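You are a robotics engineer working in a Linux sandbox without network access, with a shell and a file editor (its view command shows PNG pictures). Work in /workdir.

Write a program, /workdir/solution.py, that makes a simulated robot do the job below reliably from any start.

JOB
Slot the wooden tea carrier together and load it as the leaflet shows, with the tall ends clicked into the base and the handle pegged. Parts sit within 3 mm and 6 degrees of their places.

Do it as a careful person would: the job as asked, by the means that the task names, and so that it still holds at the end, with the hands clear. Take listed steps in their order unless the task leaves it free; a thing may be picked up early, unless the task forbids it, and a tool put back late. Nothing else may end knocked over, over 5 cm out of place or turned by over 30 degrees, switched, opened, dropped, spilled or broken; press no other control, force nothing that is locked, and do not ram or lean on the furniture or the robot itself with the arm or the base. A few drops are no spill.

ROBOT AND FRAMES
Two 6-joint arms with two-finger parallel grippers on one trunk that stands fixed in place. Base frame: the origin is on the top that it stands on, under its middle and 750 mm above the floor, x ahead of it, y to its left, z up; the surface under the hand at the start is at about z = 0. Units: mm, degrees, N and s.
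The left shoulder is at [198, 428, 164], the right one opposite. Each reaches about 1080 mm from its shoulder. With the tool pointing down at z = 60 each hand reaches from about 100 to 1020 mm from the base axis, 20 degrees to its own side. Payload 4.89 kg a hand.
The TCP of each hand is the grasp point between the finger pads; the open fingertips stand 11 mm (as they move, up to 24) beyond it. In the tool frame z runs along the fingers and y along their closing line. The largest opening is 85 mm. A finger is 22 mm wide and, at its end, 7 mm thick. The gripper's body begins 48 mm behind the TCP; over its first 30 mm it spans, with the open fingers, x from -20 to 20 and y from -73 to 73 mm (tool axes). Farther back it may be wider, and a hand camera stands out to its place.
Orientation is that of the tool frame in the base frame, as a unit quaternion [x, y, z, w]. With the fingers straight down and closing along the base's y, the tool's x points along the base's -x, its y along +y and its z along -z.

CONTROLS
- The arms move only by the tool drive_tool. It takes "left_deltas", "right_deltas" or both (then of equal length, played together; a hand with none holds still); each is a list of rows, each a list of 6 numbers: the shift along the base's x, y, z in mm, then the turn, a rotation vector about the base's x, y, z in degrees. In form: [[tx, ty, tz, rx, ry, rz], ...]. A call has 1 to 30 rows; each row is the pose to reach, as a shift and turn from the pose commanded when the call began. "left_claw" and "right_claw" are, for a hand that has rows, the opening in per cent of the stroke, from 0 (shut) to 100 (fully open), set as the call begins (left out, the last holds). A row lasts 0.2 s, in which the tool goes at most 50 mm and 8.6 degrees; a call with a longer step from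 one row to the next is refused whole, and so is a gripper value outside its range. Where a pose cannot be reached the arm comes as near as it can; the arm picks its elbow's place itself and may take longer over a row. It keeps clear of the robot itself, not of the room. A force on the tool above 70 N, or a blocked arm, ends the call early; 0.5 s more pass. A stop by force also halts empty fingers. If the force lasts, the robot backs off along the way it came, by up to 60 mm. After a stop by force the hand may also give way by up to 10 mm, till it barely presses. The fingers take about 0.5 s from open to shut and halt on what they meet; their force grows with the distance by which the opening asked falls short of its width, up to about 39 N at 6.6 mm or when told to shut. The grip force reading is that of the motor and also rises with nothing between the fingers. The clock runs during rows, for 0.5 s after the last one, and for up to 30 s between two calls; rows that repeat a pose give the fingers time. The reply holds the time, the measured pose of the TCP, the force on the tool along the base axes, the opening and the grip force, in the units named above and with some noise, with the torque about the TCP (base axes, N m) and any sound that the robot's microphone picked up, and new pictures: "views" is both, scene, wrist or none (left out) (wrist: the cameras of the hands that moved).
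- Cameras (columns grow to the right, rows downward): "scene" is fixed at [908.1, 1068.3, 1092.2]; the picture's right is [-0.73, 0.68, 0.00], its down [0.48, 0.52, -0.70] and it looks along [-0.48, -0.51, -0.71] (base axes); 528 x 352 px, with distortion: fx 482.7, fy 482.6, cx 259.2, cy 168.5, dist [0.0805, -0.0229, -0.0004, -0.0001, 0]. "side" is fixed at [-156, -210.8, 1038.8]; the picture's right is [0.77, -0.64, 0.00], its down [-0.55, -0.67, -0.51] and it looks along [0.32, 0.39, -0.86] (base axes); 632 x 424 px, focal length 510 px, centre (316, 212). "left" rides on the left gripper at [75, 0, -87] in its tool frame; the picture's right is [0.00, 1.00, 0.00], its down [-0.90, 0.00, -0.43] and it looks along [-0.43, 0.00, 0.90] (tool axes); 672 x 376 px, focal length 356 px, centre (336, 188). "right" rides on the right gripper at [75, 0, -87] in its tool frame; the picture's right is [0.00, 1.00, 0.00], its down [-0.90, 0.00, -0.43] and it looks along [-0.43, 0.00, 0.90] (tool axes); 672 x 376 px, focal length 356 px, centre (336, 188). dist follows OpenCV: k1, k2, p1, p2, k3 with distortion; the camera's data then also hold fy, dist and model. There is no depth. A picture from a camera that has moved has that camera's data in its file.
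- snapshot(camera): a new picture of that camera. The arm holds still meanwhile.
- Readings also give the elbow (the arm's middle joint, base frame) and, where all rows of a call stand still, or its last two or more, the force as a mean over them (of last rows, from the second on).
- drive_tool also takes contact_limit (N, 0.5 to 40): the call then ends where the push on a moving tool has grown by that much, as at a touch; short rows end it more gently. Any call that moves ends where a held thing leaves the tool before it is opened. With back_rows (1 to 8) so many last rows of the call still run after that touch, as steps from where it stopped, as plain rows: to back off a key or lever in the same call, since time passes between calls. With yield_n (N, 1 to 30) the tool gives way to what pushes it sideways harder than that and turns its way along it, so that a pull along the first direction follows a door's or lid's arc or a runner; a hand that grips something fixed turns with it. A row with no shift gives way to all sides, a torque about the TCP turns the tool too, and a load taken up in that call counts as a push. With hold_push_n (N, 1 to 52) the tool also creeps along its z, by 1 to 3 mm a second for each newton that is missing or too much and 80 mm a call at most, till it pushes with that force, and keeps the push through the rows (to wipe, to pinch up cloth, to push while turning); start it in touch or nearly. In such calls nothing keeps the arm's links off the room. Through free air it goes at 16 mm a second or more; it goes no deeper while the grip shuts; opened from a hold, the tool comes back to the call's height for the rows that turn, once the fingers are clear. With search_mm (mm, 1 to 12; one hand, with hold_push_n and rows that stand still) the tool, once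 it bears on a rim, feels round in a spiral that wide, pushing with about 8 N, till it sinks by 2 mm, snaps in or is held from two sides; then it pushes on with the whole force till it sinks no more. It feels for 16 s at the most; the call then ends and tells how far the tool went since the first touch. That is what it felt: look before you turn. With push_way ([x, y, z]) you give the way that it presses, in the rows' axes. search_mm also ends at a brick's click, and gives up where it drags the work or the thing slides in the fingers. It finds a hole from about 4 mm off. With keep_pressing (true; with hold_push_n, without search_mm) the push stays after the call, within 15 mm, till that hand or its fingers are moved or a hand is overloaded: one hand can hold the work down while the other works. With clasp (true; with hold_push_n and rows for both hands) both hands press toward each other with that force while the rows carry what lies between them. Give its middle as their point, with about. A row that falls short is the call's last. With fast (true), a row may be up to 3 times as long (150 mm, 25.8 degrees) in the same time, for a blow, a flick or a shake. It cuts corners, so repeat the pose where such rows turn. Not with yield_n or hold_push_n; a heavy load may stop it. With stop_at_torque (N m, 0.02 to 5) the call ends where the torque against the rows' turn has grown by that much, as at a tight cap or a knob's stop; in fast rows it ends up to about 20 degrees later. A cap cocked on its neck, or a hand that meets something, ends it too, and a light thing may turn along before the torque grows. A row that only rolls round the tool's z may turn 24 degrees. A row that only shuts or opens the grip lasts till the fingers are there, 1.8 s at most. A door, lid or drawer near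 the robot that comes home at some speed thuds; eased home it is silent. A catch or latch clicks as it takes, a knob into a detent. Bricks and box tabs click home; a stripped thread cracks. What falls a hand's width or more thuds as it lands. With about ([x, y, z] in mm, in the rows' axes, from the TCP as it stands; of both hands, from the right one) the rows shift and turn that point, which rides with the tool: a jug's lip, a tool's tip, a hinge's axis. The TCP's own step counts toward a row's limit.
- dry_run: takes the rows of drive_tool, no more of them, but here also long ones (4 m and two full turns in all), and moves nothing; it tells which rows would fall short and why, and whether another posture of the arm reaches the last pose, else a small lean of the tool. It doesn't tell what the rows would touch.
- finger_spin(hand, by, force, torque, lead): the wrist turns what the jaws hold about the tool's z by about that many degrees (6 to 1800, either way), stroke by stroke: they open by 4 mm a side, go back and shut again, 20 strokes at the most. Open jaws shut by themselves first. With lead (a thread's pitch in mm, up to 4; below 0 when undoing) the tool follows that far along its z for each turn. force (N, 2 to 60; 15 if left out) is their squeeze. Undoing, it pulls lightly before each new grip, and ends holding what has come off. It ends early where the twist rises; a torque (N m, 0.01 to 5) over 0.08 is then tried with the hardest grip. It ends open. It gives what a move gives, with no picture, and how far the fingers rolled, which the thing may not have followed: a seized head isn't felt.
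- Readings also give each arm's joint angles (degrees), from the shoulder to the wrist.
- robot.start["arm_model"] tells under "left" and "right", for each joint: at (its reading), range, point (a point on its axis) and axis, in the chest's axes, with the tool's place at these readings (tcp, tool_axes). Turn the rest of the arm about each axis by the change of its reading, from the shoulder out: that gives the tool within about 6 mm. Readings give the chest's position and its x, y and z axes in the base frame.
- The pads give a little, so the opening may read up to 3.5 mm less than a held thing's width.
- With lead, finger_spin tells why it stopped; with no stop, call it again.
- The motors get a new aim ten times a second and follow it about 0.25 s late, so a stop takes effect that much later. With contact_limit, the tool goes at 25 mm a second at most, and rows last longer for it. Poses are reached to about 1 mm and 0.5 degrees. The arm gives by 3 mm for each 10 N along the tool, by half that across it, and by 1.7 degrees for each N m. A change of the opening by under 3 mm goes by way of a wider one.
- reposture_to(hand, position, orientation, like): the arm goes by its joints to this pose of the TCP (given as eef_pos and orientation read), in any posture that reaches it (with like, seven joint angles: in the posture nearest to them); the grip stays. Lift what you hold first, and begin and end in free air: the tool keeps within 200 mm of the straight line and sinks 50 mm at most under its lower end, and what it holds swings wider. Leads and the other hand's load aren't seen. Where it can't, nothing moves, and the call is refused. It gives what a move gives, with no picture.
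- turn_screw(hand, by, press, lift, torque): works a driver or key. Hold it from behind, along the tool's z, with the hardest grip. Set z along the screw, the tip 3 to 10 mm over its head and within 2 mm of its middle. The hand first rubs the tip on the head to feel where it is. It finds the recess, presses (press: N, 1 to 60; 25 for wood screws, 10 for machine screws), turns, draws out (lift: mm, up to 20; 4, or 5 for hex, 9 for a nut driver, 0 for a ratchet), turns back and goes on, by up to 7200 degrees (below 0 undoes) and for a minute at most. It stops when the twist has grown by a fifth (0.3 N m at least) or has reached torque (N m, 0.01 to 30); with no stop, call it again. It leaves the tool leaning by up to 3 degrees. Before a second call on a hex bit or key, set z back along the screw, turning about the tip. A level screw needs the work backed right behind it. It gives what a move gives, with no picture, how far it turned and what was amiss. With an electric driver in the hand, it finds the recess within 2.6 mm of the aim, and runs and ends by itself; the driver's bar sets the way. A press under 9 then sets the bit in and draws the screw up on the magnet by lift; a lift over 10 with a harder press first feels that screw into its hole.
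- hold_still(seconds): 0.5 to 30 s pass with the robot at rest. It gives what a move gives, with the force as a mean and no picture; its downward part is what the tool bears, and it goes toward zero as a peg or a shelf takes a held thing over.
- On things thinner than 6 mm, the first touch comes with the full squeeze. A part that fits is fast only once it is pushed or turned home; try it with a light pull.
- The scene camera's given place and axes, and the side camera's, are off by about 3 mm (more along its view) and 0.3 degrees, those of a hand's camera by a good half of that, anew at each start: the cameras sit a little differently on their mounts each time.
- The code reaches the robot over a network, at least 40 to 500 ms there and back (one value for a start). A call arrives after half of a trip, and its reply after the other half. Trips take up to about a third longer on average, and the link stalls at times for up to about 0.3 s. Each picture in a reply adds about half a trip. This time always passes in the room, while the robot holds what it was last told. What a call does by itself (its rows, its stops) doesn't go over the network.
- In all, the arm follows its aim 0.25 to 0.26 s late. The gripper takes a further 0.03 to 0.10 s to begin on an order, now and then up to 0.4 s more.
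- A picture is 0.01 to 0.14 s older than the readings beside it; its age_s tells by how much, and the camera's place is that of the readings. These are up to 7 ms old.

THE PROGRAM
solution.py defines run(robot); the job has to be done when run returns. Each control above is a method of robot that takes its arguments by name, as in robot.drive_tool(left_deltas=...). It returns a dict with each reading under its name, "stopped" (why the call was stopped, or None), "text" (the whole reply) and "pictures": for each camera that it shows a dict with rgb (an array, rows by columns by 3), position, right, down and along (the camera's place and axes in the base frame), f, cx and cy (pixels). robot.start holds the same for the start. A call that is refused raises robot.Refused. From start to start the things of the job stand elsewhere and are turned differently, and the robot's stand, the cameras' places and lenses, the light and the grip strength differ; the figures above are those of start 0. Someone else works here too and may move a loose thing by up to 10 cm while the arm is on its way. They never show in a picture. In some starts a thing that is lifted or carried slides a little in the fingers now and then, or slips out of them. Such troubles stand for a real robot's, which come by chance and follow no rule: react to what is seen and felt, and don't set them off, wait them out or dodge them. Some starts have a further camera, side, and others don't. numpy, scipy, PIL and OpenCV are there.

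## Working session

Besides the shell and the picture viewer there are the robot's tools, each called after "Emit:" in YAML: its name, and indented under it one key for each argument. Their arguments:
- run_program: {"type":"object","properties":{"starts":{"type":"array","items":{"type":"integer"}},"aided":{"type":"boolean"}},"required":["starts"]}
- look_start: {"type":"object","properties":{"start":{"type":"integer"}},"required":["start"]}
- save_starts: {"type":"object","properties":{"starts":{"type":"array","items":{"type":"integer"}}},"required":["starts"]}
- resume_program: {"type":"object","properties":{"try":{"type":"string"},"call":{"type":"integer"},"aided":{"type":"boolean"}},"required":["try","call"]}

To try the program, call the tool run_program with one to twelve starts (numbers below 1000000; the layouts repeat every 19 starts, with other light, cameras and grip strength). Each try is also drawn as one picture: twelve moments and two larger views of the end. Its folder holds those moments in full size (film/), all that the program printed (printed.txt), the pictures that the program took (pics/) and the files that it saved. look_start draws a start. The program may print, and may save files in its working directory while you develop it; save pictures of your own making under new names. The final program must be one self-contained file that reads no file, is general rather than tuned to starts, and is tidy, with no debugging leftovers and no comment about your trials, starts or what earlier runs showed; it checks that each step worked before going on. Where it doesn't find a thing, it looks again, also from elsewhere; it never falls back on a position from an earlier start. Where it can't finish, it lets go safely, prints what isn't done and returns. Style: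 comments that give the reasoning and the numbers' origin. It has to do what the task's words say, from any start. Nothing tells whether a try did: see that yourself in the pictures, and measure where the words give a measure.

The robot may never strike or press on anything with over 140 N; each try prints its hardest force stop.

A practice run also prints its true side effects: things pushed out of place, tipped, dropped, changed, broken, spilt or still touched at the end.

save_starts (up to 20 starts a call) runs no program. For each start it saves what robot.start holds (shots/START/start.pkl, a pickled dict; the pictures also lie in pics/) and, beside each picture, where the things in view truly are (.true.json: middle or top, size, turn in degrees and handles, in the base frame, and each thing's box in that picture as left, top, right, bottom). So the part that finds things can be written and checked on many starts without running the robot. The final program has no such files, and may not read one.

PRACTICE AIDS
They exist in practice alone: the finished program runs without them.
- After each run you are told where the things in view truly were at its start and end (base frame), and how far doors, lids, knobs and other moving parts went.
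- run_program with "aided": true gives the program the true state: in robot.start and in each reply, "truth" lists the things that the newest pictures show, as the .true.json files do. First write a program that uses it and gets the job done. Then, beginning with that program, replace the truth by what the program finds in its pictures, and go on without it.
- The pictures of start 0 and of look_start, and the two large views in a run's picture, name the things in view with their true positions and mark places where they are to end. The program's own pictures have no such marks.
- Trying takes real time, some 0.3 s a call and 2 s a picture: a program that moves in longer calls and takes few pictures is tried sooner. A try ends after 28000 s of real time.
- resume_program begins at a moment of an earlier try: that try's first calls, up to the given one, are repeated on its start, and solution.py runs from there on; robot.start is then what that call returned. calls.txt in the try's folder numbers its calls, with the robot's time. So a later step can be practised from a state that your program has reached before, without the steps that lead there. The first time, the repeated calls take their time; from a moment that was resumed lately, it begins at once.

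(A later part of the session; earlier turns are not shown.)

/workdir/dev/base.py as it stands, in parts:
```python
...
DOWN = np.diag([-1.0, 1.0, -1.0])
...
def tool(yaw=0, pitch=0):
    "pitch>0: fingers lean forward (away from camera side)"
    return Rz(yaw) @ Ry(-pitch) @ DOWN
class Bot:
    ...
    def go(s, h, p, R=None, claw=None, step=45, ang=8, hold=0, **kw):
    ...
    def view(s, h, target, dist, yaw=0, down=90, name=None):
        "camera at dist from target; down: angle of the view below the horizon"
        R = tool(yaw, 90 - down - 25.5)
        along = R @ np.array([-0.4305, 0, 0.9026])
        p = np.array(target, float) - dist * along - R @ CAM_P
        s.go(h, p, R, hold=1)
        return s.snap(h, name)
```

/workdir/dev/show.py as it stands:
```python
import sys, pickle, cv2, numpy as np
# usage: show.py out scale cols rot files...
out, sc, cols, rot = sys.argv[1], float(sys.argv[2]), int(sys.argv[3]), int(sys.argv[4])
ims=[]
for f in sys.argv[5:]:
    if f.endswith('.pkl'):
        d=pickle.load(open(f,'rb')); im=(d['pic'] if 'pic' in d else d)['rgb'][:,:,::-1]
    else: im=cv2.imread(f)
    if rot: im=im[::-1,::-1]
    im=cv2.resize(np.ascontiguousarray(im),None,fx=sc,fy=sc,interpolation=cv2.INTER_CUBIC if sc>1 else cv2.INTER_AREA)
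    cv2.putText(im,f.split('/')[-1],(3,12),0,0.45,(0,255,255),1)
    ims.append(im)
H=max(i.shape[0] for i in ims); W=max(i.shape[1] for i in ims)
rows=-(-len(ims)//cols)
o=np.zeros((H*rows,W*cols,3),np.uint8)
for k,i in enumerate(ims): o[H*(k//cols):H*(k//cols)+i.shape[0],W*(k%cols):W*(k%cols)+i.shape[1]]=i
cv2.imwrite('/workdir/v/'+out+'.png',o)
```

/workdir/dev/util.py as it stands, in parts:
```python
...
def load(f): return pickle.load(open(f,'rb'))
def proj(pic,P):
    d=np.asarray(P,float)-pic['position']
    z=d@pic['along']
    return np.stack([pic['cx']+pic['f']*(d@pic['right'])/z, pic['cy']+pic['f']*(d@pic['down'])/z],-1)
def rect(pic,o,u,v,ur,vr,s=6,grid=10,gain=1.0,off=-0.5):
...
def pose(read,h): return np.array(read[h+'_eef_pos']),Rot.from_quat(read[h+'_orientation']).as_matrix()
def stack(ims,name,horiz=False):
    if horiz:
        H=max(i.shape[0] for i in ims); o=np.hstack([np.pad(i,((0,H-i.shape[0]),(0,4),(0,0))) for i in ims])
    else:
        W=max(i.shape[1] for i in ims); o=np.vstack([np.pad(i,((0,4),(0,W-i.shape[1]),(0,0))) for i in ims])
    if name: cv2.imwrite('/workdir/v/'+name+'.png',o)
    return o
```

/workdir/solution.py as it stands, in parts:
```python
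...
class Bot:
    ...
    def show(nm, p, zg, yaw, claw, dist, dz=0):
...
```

View /workdir/v/a.png

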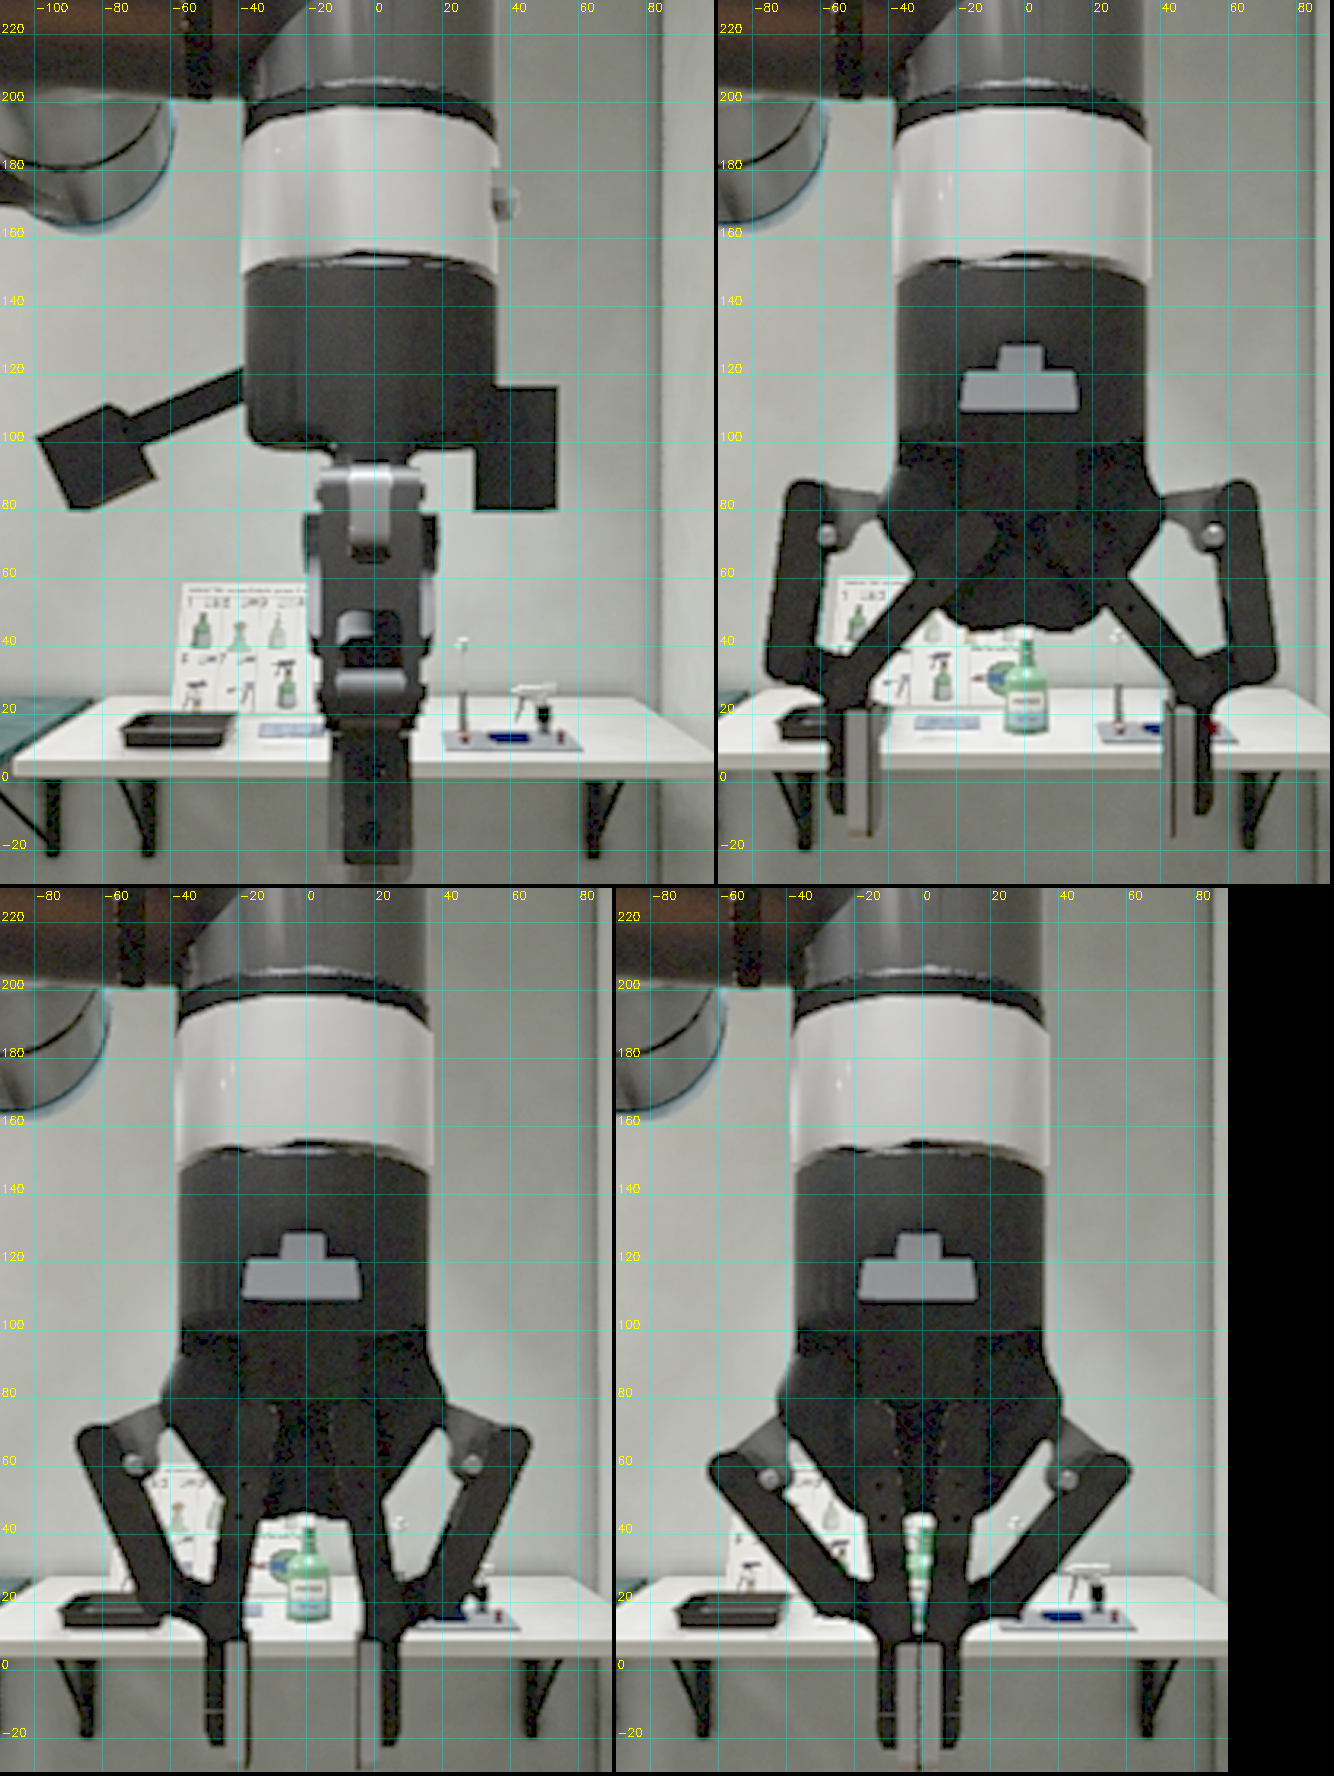

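View /workdir/v/b.png

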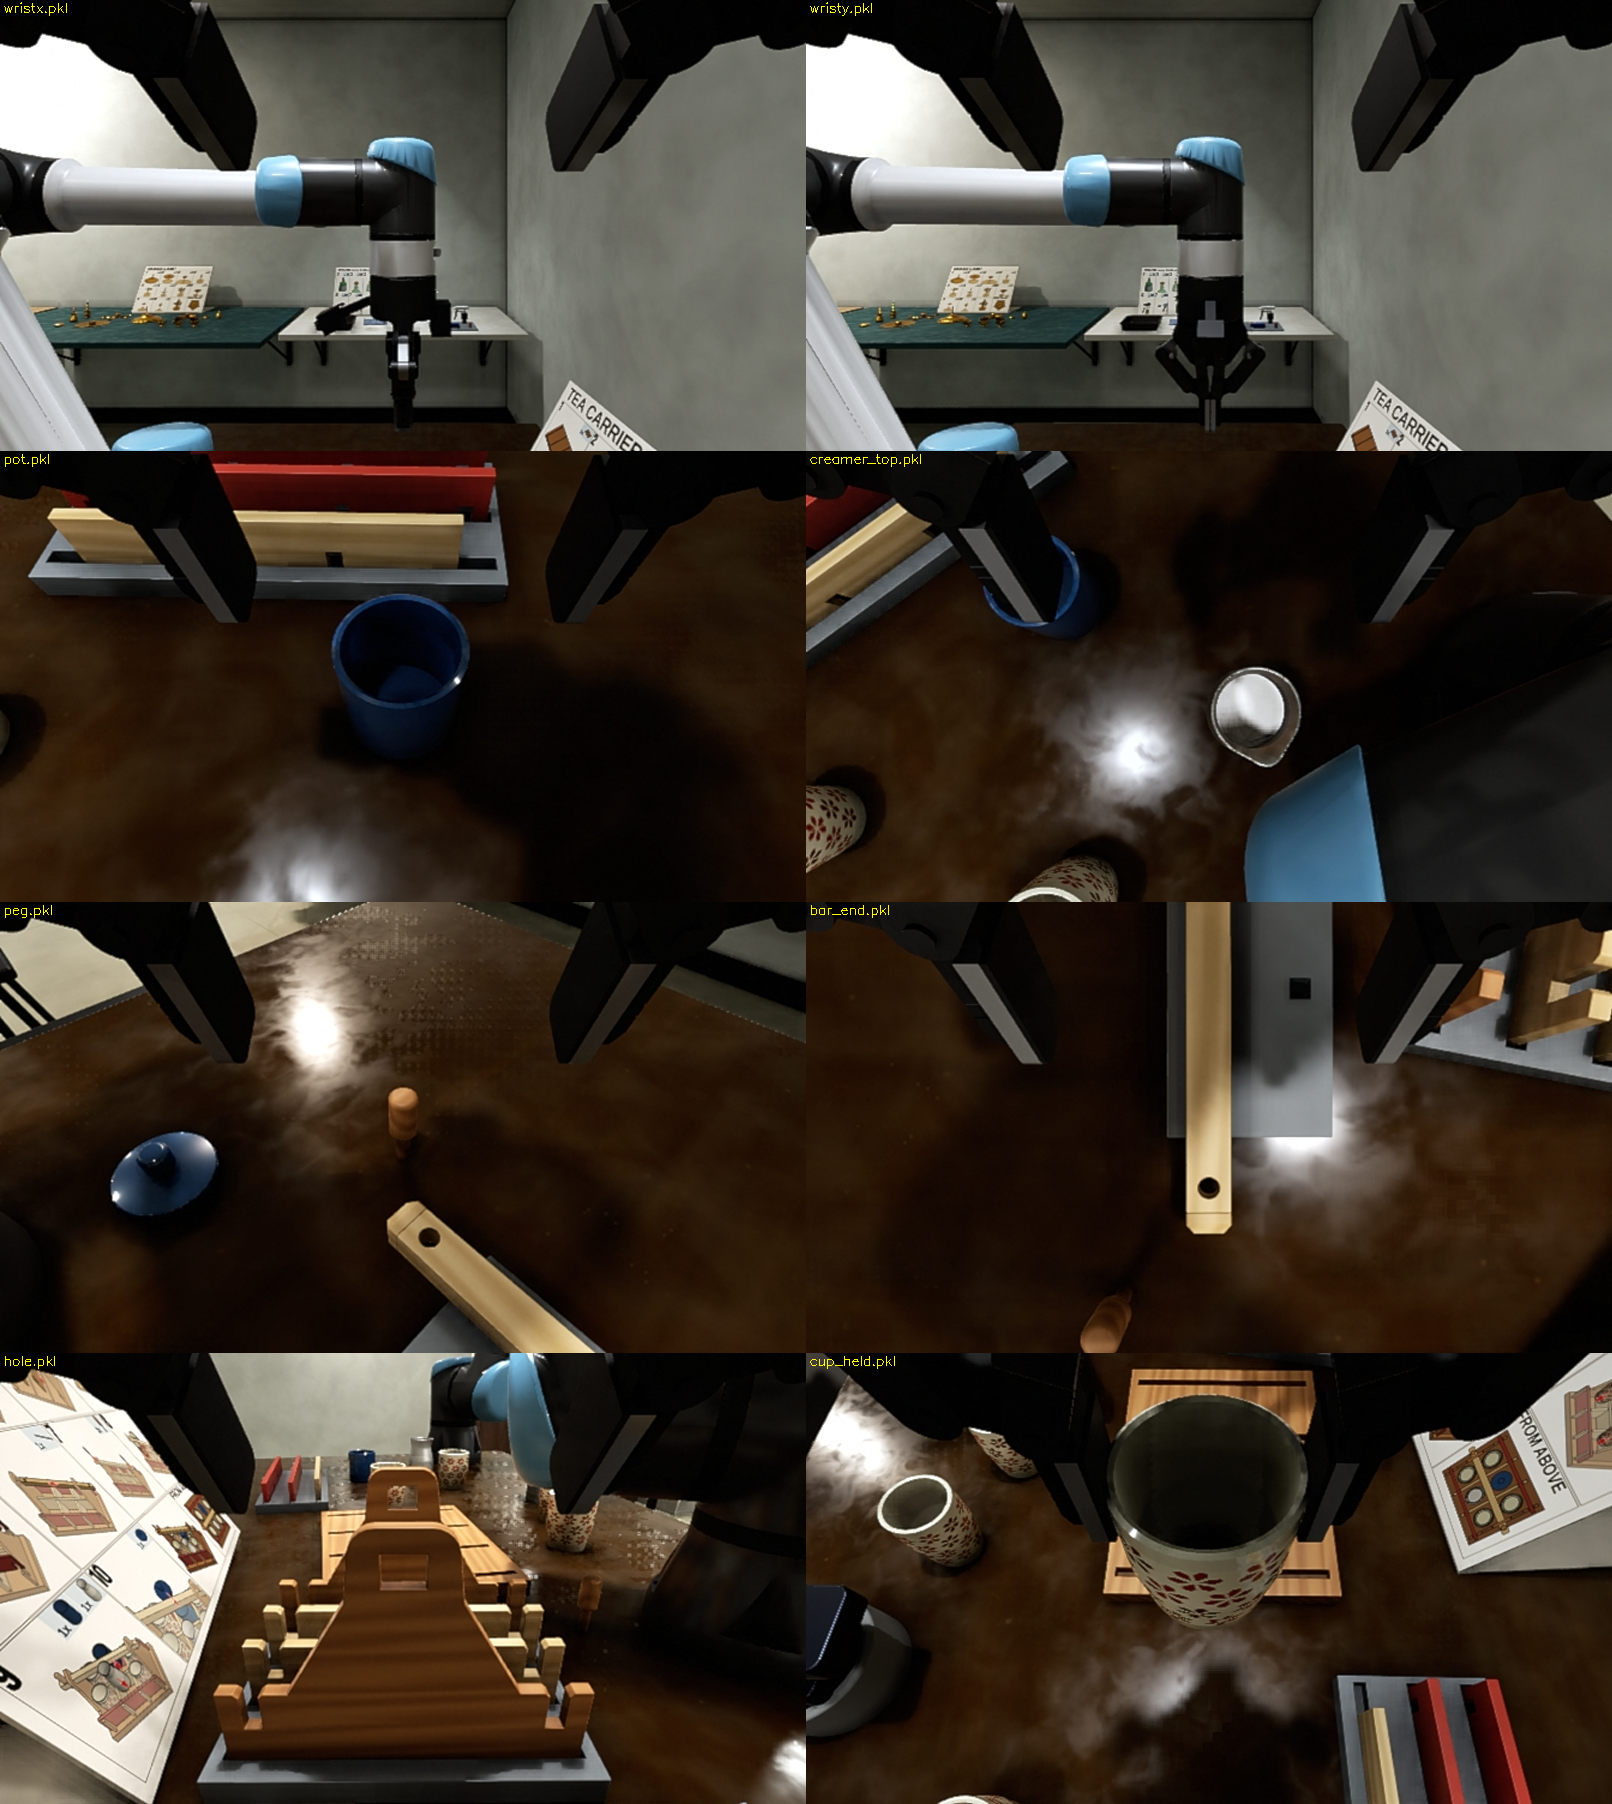

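```bash
cd /workdir; cat > /tmp/a.py <<'EOF'
import sys; sys.path.insert(0,'/workdir/dev')
from util import *
R='/workdir/runs/004_start0/'
ims=[]
for n in ['centre_face','rail_face']:
    d=load(R+n+'.pkl'); p,M=pose(d['read'],'right')
    ims.append(rect(d['pic'],p+4*M[:,1],M[:,0],-M[:,2],(-135,135),(-55,5),s=5.5,gain=1.8))
r=[]
for n in ['cup_face','pot_face']:
    d=load(R+n+'.pkl'); p,M=pose(d['read'],'right')
    r.append(rect(d['pic'],p,M[:,0],-M[:,2],(-35,35),(-75,10),s=6,gain=1.8))
d=load(R+'hole.pkl'); u=np.array([np.sin(np.radians(11)), np.cos(np.radians(11)), 0]); c=np.array([353.5,446.5,5])+64*u
r.append(rect(d['pic'],c,[-u[1],u[0],0],[0,0,1],(-30,30),(85,140),s=9,gain=1.8,grid=5))
ims.append(stack(r,None,True))
d=load(R+'bar_end.pkl')
r=[rect(d['pic'],[335,623,38],[1,0,0],[0,1,0],(-155,-115),(-20,20),s=10,gain=1.5,grid=5)]
d=load(R+'peg.pkl')
v=np.array([148,664,0])-d['pic']['position']; v[2]=0; v/=np.linalg.norm(v)
r.append(rect(d['pic'],[148,664,0],[v[1],-v[0],0],[0,0,1],(-15,15),(-10,60),s=7,gain=2.2,grid=5))
d=load('/workdir/runs/003_start0/tall_face2.pkl')
for q,ur,vr,s in (([148,664,0],(-15,15),(-10,60),7),([70,561,0],(-35,35),(-20,40),7)):
    v=np.array(q)-d['pic']['position']; v[2]=0; v/=np.linalg.norm(v)
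    r.append(rect(d['pic'],q,[v[1],-v[0],0],[0,0,1],ur,vr,s=s,gain=2.2,grid=5))
ims.append(stack(r,None,True))
stack(ims,'a')
EOF
python3 /tmp/a.py
```

```text
(no output)
```

View /workdir/v/a.png

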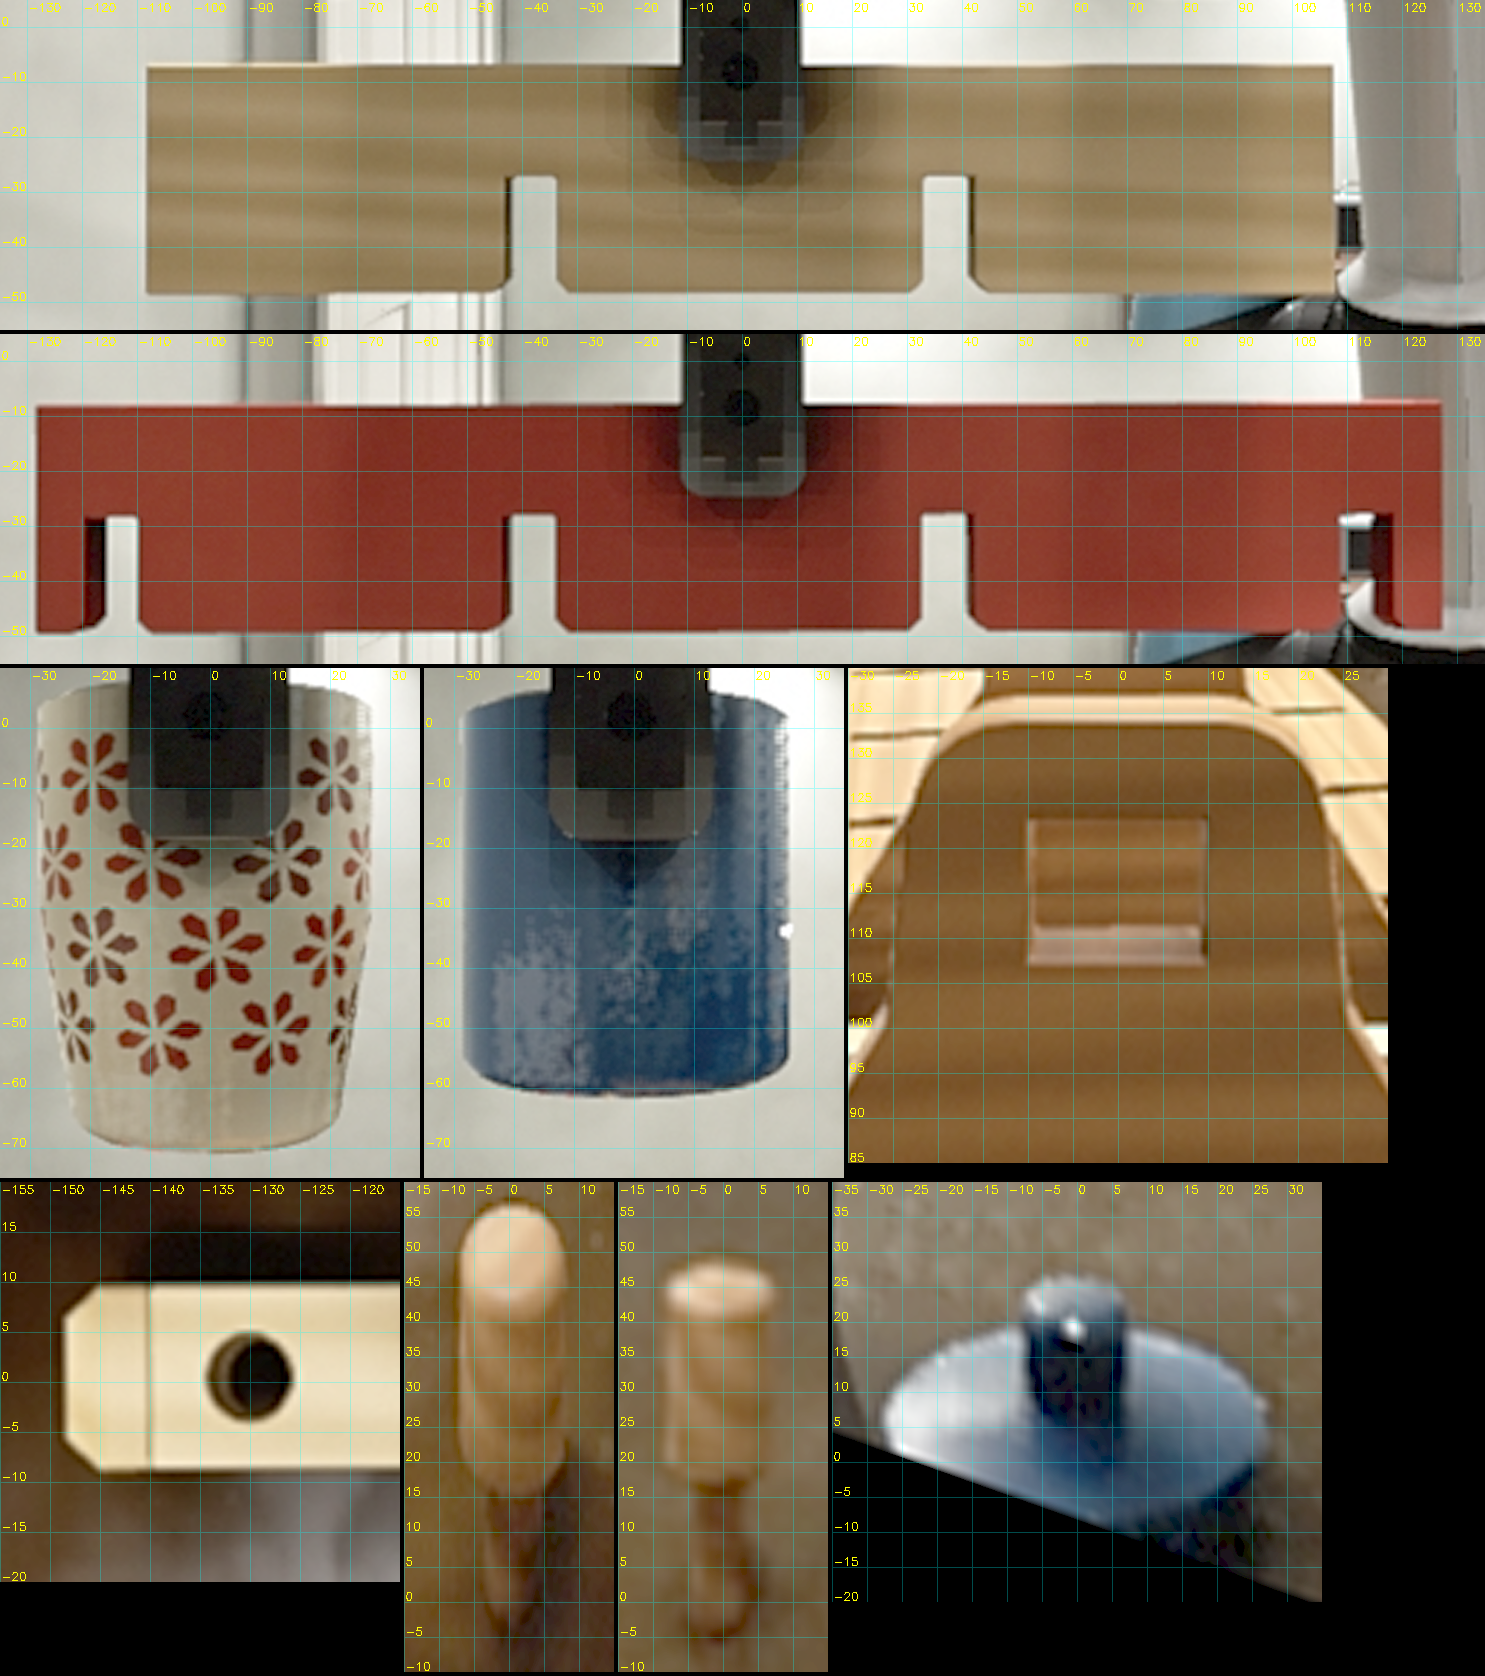

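```bash
cd /workdir
cat > dev/e4.py <<'EOF'
def run(robot):
    b = Bot(robot)
    c = np.array([302, 192, 18.])
    def small(h, seq):
        for d in seq:
            r = robot.drive_tool(**{h + '_deltas': [list(map(float, d))] * 2}); b.last = r
            p, R = b.pose(h)
            print('small', h, d, p, Rot.from_matrix(R @ DOWN.T).as_rotvec(degrees=True), r[h + '_joint angles'])
            p0, R0 = b.cmd[h]; b.cmd[h] = (p0 + d[:3], Rot.from_rotvec(d[3:], degrees=True).as_matrix() @ R0)
    k = 0
    for h, views in (('right', [(0, 90, 300), (60, 90, 260), (120, 90, 300), (150, 65, 300), (90, 55, 280), (0, 55, 300), (-50, 65, 300), (-60, 90, 330), (30, 75, 220)]),
                     ('left', [(0, 90, 300), (-60, 90, 260), (-120, 90, 300), (-150, 65, 300), (-90, 60, 300), (0, 55, 300), (50, 65, 300), (60, 90, 330), (-30, 75, 220)])):
        b.go(h, [400, 192, 350], tool(), claw=100)
        for yaw, down, dist in views:
            b.view(h, c, dist, yaw, down, 'cal_%s%d' % (h, k)); k += 1
        b.go(h, [302, 192, 130], tool(), hold=2)
        z = np.zeros(6)
        for ax, st in ((0, .3), (1, .3), (5, .1)):
            e = np.zeros(6); e[ax] = st
            small(h, [e] * 5 + [-e] * 8)
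        b.go(h, [400, 192, 350], tool())
        if h == 'right': b.go(h, [400, -300, 350], tool())
EOF
cat dev/base.py dev/e4.py > solution.py
```

```text
(no output)
```

Emit:
run_program:
  starts: [0]

```text
start 0: the program ran to its end; ended at 164 s after 121 calls; force stops 0; side effects: none; picture: runs/005_start0/film.png
truly, at the start (base frame, mm): grooved base middle [302.0, 192.0, 9.0], turned -91.0 degrees; cross board middle [357.0, 466.0, 31.0], turned -101.0 degrees; cross board middle [350.0, 427.0, 31.0], turned -101.0 degrees; centre board middle [400.0, -144.0, 26.0], turned -91.0 degrees; side rail middle [440.0, -145.0, 26.0], turned -91.0 degrees; side rail middle [480.0, -146.0, 26.0], turned -91.0 degrees; handle bar middle [335.0, 623.0, 31.0], turned 0.0 degrees; locking peg middle [192.0, 395.0, 25.0], turned 162.0 degrees; locking peg middle [148.0, 664.0, 25.0], turned -89.0 degrees; flowered tea cup middle [62.0, 114.0, 34.0], turned 114.0 degrees; flowered tea cup middle [150.0, -116.0, 34.0], turned 163.0 degrees; flowered tea cup middle [103.0, 213.0, 34.0], turned 177.0 degrees; flowered tea cup middle [290.0, -8.0, 34.0], turned 3.0 degrees; steel creamer middle [177.0, -272.0, 37.0], turned -113.0 degrees; blue sugar pot middle [311.0, -220.0, 29.0], turned 146.0 degrees; blue pot lid middle [70.0, 561.0, 14.0], turned -144.0 degrees
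truly, at the end (base frame, mm): grooved base middle [302.0, 192.0, 9.0], turned -91.0 degrees; cross board middle [357.0, 466.0, 31.0], turned -101.0 degrees; cross board middle [350.0, 427.0, 31.0], turned -101.0 degrees; centre board middle [400.0, -144.0, 26.0], turned -91.0 degrees; side rail middle [440.0, -145.0, 26.0], turned -91.0 degrees; side rail middle [480.0, -146.0, 26.0], turned -91.0 degrees; handle bar middle [335.0, 623.0, 31.0], turned 0.0 degrees; locking peg middle [192.0, 395.0, 25.0], turned 162.0 degrees; locking peg middle [148.0, 664.0, 25.0], turned -89.0 degrees; flowered tea cup middle [62.0, 114.0, 34.0], turned 114.0 degrees; flowered tea cup middle [150.0, -116.0, 34.0], turned 163.0 degrees; flowered tea cup middle [103.0, 213.0, 34.0], turned 177.0 degrees; flowered tea cup middle [290.0, -8.0, 34.0], turned 3.0 degrees; steel creamer middle [177.0, -272.0, 37.0], turned -113.0 degrees; blue sugar pot middle [311.0, -220.0, 29.0], turned 146.0 degrees; blue pot lid middle [70.0, 561.0, 14.0], turned -144.0 degrees
  -0.  -0. ] [301.2 192.6 130.2] [-0.23  0.11  0.  ] [19.3, -18.9, 0.0, 138.5, 119.5, 89.8, 19.3]
small left [-0.  -0.3 -0.  -0.  -0.  -0. ] [301.2 192.6 130.2] [-0.23  0.11  0.  ] [19.3, -18.9, 0.0, 138.5, 119.5, 89.8, 19.3]
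small left [-0.  -0.3 -0.  -0.  -0.  -0. ] [300.7 191.9 130.4] [-0.23  0.11  0.  ] [19.5, -18.9, 0.0, 138.5, 119.5, 89.8, 19.4]
small left [-0.  -0.3 -0.  -0.  -0.  -0. ] [300.7 191.9 130.4] [-0.23  0.11  0.  ] [19.5, -18.9, 0.0, 138.5, 119.5, 89.8, 19.4]
small left [-0.  -0.3 -0.  -0.  -0.  -0. ] [301.3 191.2 130.1] [-0.23  0.11  0.  ] [19.5, -18.7, 0.0, 138.4, 119.6, 89.8, 19.5]
small left [-0.  -0.3 -0.  -0.  -0.  -0. ] [301.3 191.2 130.1] [-0.23  0.11  0.  ] [19.5, -18.7, 0.0, 138.4, 119.6, 89.8, 19.5]
small left [0.  0.  0.  0.  0.  0.1] [301.3 191.2 130.1] [-0.23  0.11  0.  ] [19.5, -18.7, 0.0, 138.4, 119.6, 89.8, 19.5]
small left [0.  0.  0.  0.  0.  0.1] [301.3 191.2 130.1] [-0.23  0.11  0.  ] [19.5, -18.7, 0.0, 138.4, 119.6, 89.8, 19.5]
small left [0.  0.  0.  0.  0.  0.1] [301.3 191.2 130.1] [-0.23  0.11  0.  ] [19.5, -18.7, 0.0, 138.4, 119.6, 89.8, 19.5]
small left [0.  0.  0.  0.  0.  0.1] [301.3 191.2 130.1] [-0.23  0.11  0.46] [19.5, -18.7, 0.0, 138.4, 119.6, 89.8, 20.0]
small left [0.  0.  0.  0.  0.  0.1] [301.3 191.2 130.1] [-0.23  0.11  0.46] [19.5, -18.7, 0.0, 138.4, 119.6, 89.8, 20.0]
small left [-0.  -0.  -0.  -0.  -0.  -0.1] [301.3 191.2 130.1] [-0.23  0.11  0.46] [19.5, -18.7, 0.0, 138.4, 119.6, 89.8, 20.0]
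small left [-0.  -0.  -0.  -0.  -0.  -0.1] [301.3 191.2 130.1] [-0.23  0.11  0.46] [19.5, -18.7, 0.0, 138.4, 119.6, 89.8, 20.0]
small left [-0.  -0.  -0.  -0.  -0.  -0.1] [301.3 191.2 130.1] [-0.23  0.11  0.46] [19.5, -18.7, 0.0, 138.4, 119.6, 89.8, 20.0]
small left [-0.  -0.  -0.  -0.  -0.  -0.1] [301.3 191.2 130. ] [-0.23  0.11  0.  ] [19.5, -18.7, 0.0, 138.4, 119.6, 89.8, 19.5]
small left [-0.  -0.  -0.  -0.  -0.  -0.1] [301.3 191.2 130. ] [-0.23  0.11  0.  ] [19.5, -18.7, 0.0, 138.4, 119.6, 89.8, 19.5]
small left [-0.  -0.  -0.  -0.  -0.  -0.1] [301.3 191.2 130. ] [-0.23  0.11  0.  ] [19.5, -18.7, 0.0, 138.4, 119.6, 89.8, 19.5]
small left [-0.  -0.  -0.  -0.  -0.  -0.1] [301.3 191.2 130. ] [-0.23  0.11  0.  ] [19.5, -18.7, 0.0, 138.4, 119.6, 89.8, 19.5]
small left [-0.  -0.  -0.  -0.  -0.  -0.1] [301.3 191.2 130. ] [-0.23  0.11  0.  ] [19.5, -18.7, 0.0, 138.4, 119.6, 89.8, 19.5]
go left [400 192 350] err [1.  1.6 1.3] [-0.23  0.11  0.  ] F [0.6, -0.9, 1.0] T [-0.01, 0.01, -0.02] gap 85.2 gf 0.0 stop None
```

```bash
cd /workdir; R=runs/005_start0; grep -E "^small right" $R/printed.txt | cut -c13-200 | sed 's/  */ /g' | cut -d']' -f2- | uniq -c; grep -E "^small left" $R/printed.txt | cut -c12-200 | sed 's/  */ /g' | cut -d']' -f2- | uniq -c;  grep -E "reach" $R/printed.txt; python3 dev/show.py a 0.55 4 1 $R/cal_*.pkl
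```

```text
      2  [302.1 192. 130.4] [ 0.11 -0.23 0.34] [56.7, 26.7, 0.0, 89.3, 116.2, 90.1, 56.4]
      1  [302.6 191.3 130.3] [ 0.11 -0.23 0.34] [56.6, 26.7, 0.0, 89.3, 116.2, 90.1, 56.3]
      1  [303.5 192. 130.3] [ 0.11 -0.23 0.34] [56.6, 26.8, 0.0, 89.2, 116.2, 90.1, 56.3]
      2  [303.5 192. 130.4] [ 0.11 -0.23 0.34] [56.6, 26.8, 0.0, 89.2, 116.2, 90.1, 56.3]
      1  [303.5 192. 130.3] [ 0.11 -0.23 0.34] [56.6, 26.8, 0.0, 89.2, 116.2, 90.1, 56.3]
      1  [302.9 192.7 130.3] [ 0.11 -0.23 0.34] [56.7, 26.8, 0.0, 89.1, 116.2, 90.1, 56.4]
      4  [302.1 192.2 130.3] [ 0.11 -0.23 0.34] [56.7, 26.7, 0.0, 89.3, 116.2, 90.1, 56.4]
      1  [300.6 192. 130.3] [ 0.11 -0.23 0.34] [56.8, 26.6, 0.0, 89.4, 116.3, 90.1, 56.5]
      1  [301.4 192.8 130.1] [ 0.11 -0.23 0.34] [56.8, 26.8, 0.0, 89.2, 116.2, 90.1, 56.5]
      1  [300.7 191.8 130.2] [ 0.11 -0.23 0.34] [56.8, 26.6, 0.0, 89.4, 116.3, 90.1, 56.5]
      1  [300.7 191.8 130.1] [ 0.11 -0.23 0.34] [56.8, 26.7, 0.0, 89.4, 116.3, 90.1, 56.5]
      8  [301.1 192.3 130.2] [ 0.11 -0.23 0.34] [56.8, 26.7, 0.0, 89.3, 116.2, 90.1, 56.5]
     12  [300.4 191.6 130.2] [ 0.11 -0.23 0.34] [56.8, 26.6, 0.0, 89.5, 116.3, 90.1, 56.5]
      1  [300.7 191.5 130.7] [-0.11 -0.46 0. ] [56.9, 26.6, 0.0, 89.3, 116.1, 90.4, 57.0]
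      2  [300.6 191.7 130.7] [-0.11 -0.46 0. ] [56.9, 26.6, 0.0, 89.3, 116.1, 90.4, 57.0]
      2  [302. 192.5 130.4] [-0.23 0.11 0. ] [19.3, -18.8, 0.0, 138.4, 119.6, 89.8, 19.3]
      2  [302.7 191.6 130.4] [-0.23 0.11 0. ] [19.3, -18.6, 0.0, 138.3, 119.6, 89.8, 19.3]
      1  [303.1 192.1 130.4] [-0.23 0.11 0. ] [19.2, -18.6, 0.0, 138.3, 119.6, 89.8, 19.2]
      1  [303.1 192.1 130.4] [-0.23 0.11 0. ] [19.2, -18.6, 0.0, 138.3, 119.7, 89.8, 19.2]
      2  [302.5 192.3 129.5] [-0.23 0.11 0. ] [19.3, -18.6, 0.0, 138.5, 119.8, 89.8, 19.3]
      1  [302.5 192.2 129.5] [-0.23 0.11 0. ] [19.3, -18.6, 0.0, 138.5, 119.8, 89.8, 19.3]
      1  [301.7 191.5 129.6] [-0.23 0.11 0. ] [19.5, -18.6, 0.0, 138.5, 119.8, 89.8, 19.5]
      2  [301.7 191.5 129.6] [-0.23 0.11 0. ] [19.5, -18.6, 0.0, 138.5, 119.8, 89.8, 19.4]
      1  [301.2 192.1 129.9] [-0.23 0.11 0. ] [19.4, -18.8, 0.0, 138.6, 119.7, 89.8, 19.4]
      1  [301.1 192.1 129.8] [-0.23 0.11 0. ] [19.4, -18.8, 0.0, 138.6, 119.7, 89.8, 19.4]
      2  [301.5 192.6 130.3] [-0.23 0.11 0. ] [19.3, -18.9, 0.0, 138.5, 119.6, 89.8, 19.3]
      1  [301.3 192.8 130.8] [-0.23 0.11 0. ] [19.3, -19.0, 0.0, 138.4, 119.4, 89.8, 19.3]
      1  [301.6 193.9 130.3] [-0.23 0.11 0. ] [19.0, -19.0, 0.0, 138.6, 119.5, 89.8, 19.0]
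      2  [301.5 193.9 130.3] [-0.23 0.11 0. ] [19.1, -19.0, 0.0, 138.6, 119.5, 89.8, 19.1]
      2  [301.2 192.6 130.2] [-0.23 0.11 0. ] [19.3, -18.9, 0.0, 138.5, 119.5, 89.8, 19.3]
      2  [300.7 191.9 130.4] [-0.23 0.11 0. ] [19.5, -18.9, 0.0, 138.5, 119.5, 89.8, 19.4]
      5  [301.3 191.2 130.1] [-0.23 0.11 0. ] [19.5, -18.7, 0.0, 138.4, 119.6, 89.8, 19.5]
      5  [301.3 191.2 130.1] [-0.23 0.11 0.46] [19.5, -18.7, 0.0, 138.4, 119.6, 89.8, 20.0]
      5  [301.3 191.2 130. ] [-0.23 0.11 0. ] [19.5, -18.7, 0.0, 138.4, 119.6, 89.8, 19.5]
right hand out of reach, approached as far as the arm can: row 5 (row 5: the arm would meet the other arm; short by 3.0 mm and 4.0 degrees)
right hand out of reach, approached as far as the arm can: row 1 (row 1: the arm would meet the other arm; short by 8.0 mm and 7.0 degrees)
```

View /workdir/v/a.png

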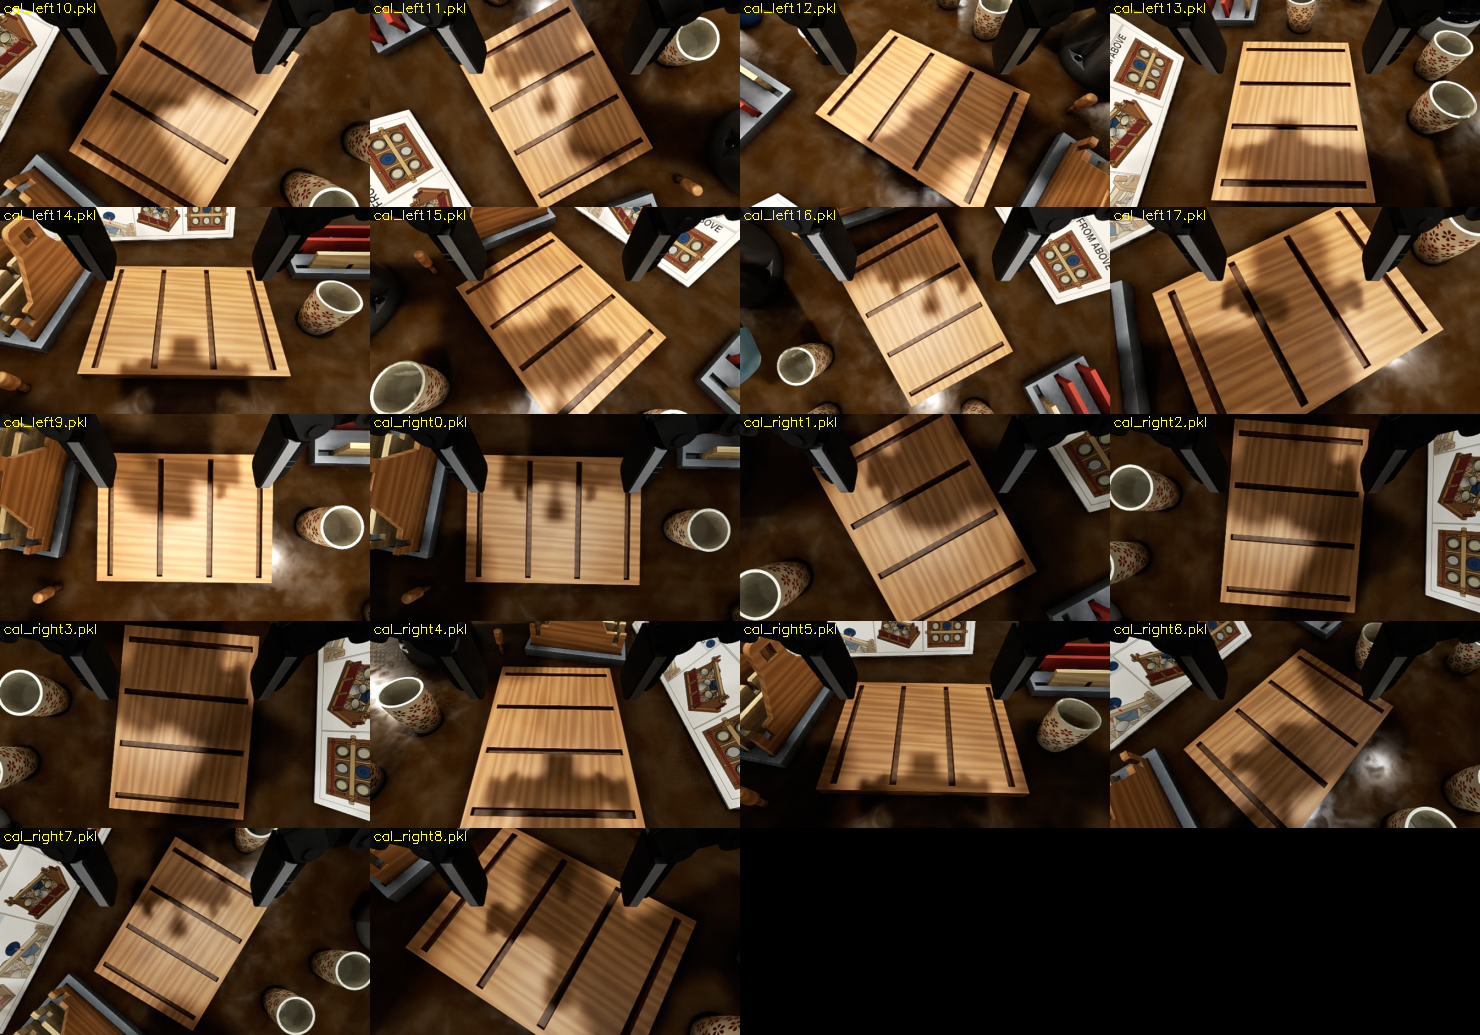

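```bash
cd /workdir
cat > /tmp/cal.py <<'EOF'
import sys,glob; sys.path.insert(0,'/workdir/dev')
from util import *
from scipy.optimize import least_squares
from scipy.ndimage import map_coordinates, gaussian_filter
R='/workdir/runs/005_start0/'
files=sorted(glob.glob(R+'cal_*.pkl'))
pics=[load(f)['pic'] for f in files]; hand=[0 if 'left' in f.split('/')[-1] else 1 for f in files]
def model(g):
    P=[];N=[];K=[]
    def seg(a,b,n,k):
        a=np.array(a,float);b=np.array(b,float);L=np.linalg.norm(b-a);m=max(1,int(L/4))
        for t in (np.arange(m)+.5)/m: P.append(np.r_[a+(b-a)*t,0]);N.append(np.r_[n,0]);K.append(k)
    for s in (-1,1):
        seg((s*134,-95),(s*134,95),(s,0),0); seg((-131,s*98),(131,s*98),(0,s),1)
        for j,x in enumerate((-114,-38,38,114)):
            seg((x+s*4.4,-87),(x+s*4.4,87),(-s,0),2+(j in(0,3))); seg((x-2,s*90.5),(x+2,s*90.5),(0,-s),4+(j in (0,3)))
    return np.array(P),np.array(N,float),np.array(K)
P0,N0,K=model(0)
def world(x,P):
    return (Rot.from_rotvec([x[4],x[5],0],degrees=True)*Rot.from_euler('z',x[2],degrees=True)).apply(P)+[x[0],x[1],x[3]]
def cam(p,c):
    M=np.c_[p['right'],p['down'],p['along']]
    M2=M@Rot.from_rotvec(c[3:],degrees=True).as_matrix()
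    return dict(p,position=p['position']+M@c[:3],right=M2[:,0],down=M2[:,1],along=M2[:,2])
for mode in ('gamma','lin','log'):
  x=np.r_[302,192,-91,18,0,0,np.zeros(12),np.zeros(6),0,0]
  ims=[]
  for p in pics:
    g=p['rgb'][...,0].astype(np.float32)
    ims.append({'gamma':g,'lin':(g/255)**2.2*255,'log':np.log(g+20)*60}[mode])
  for it,rng in enumerate((6,4,2.5,2.5)):
    obs=[]
    for p,h,im in zip(pics,hand,ims):
        c=cam(p,x[6+6*h:12+6*h]); P=P0+N0*x[18+K][:,None]
        uv=proj(c,world(x,P)); T=np.cross(N0,[0,0,1]); t=proj(c,world(x,P+T))-uv; t/=np.linalg.norm(t,axis=1)[:,None]
        n=np.c_[t[:,1],-t[:,0]]; o=proj(c,world(x,P+N0))-uv; n*=np.sign((n*o).sum(1))[:,None]
        s=np.arange(-rng-1,rng+1.01,.25)
        S=uv[:,None,None]+s[None,:,None,None]*n[:,None,None]+np.array([-1,0,1])[None,None,:,None]*t[:,None,None]-0.5
        pr=map_coordinates(im,[S[...,1],S[...,0]],order=3,mode='nearest').mean(2)
        g=(pr[:,:-4]-pr[:,4:]); ss=s[2:-2]; k=g[:,1:-1].argmax(1)+1; i=np.arange(len(k))
        a,b,cc=g[i,k-1],g[i,k],g[i,k+1]; d=ss[k]+.25*.5*(a-cc)/np.minimum(a-2*b+cc,-1e-6)
        ok=(b>8)&(b>=a)&(b>=cc)&(uv[:,0]>5)&(uv[:,0]<667)&(uv[:,1]>5)&(uv[:,1]<371)&~((uv[:,1]>225)&(np.abs(uv[:,0]-336)>110))
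        obs.append((ok,(uv+d[:,None]*n)[ok],n[ok]))
    def res(x,per=False):
        r=[]
        for p,h,(ok,m,n) in zip(pics,hand,obs):
            c=cam(p,x[6+6*h:12+6*h]); P=(P0+N0*x[18+K][:,None])[ok]
            r.append(((proj(c,world(x,P))-m)*n).sum(1)+x[24+h])
        return r if per else np.r_[np.concatenate(r),x[18:20]*30]
    x=least_squares(res,x,loss='soft_l1',f_scale=.2).x
  print(mode,'base',x[:6],'\n L',x[6:12],'R',x[12:18],'\n dims',x[18:24],'bias',x[24:],'\n med',np.array([np.median(np.abs(r)) for r in res(x,True)]))
EOF
python3 /tmp/cal.py
```

```text
gamma base [302.37 192.75 -90.93  17.57   0.07  -0.  ] 
 L [-0.58  0.46  0.78  0.15  0.1   0.08] R [-0.42  4.21 -3.07  0.09  0.05  0.  ] 
 dims [-0.12 -0.07 -0.18 -0.15 -0.17 -0.17] bias [0.29 0.21] 
 med [0.17 0.33 0.29 0.13 0.16 0.39 0.09 0.1  0.17 0.21 0.21 0.25 0.23 0.98 0.19 0.23 0.55 0.18]
lin base [302.36 192.75 -90.9   17.67   0.07   0.01] 
 L [-0.55  0.41  0.78  0.14  0.1   0.06] R [-0.42  4.33 -3.07  0.11  0.05 -0.03] 
 dims [-0.25 -0.18 -0.2  -0.17 -0.23 -0.23] bias [0.1  0.05] 
 med [0.16 0.29 0.24 0.14 0.17 0.4  0.07 0.07 0.17 0.21 0.22 0.26 0.23 0.99 0.21 0.26 0.56 0.17]
log base [302.42 192.75 -90.94  17.41   0.06   0.03] 
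 L [-0.56  0.68  0.84  0.2   0.1   0.09] R [-0.52  4.06 -3.04  0.07  0.07  0.02] 
 dims [-0.   -0.01 -0.25 -0.23 -0.15 -0.18] bias [0.63 0.54] 
 med [0.22 0.35 0.34 0.2  0.15 0.33 0.16 0.16 0.2  0.21 0.23 0.29 0.28 0.99 0.19 0.24 0.53 0.28]
```

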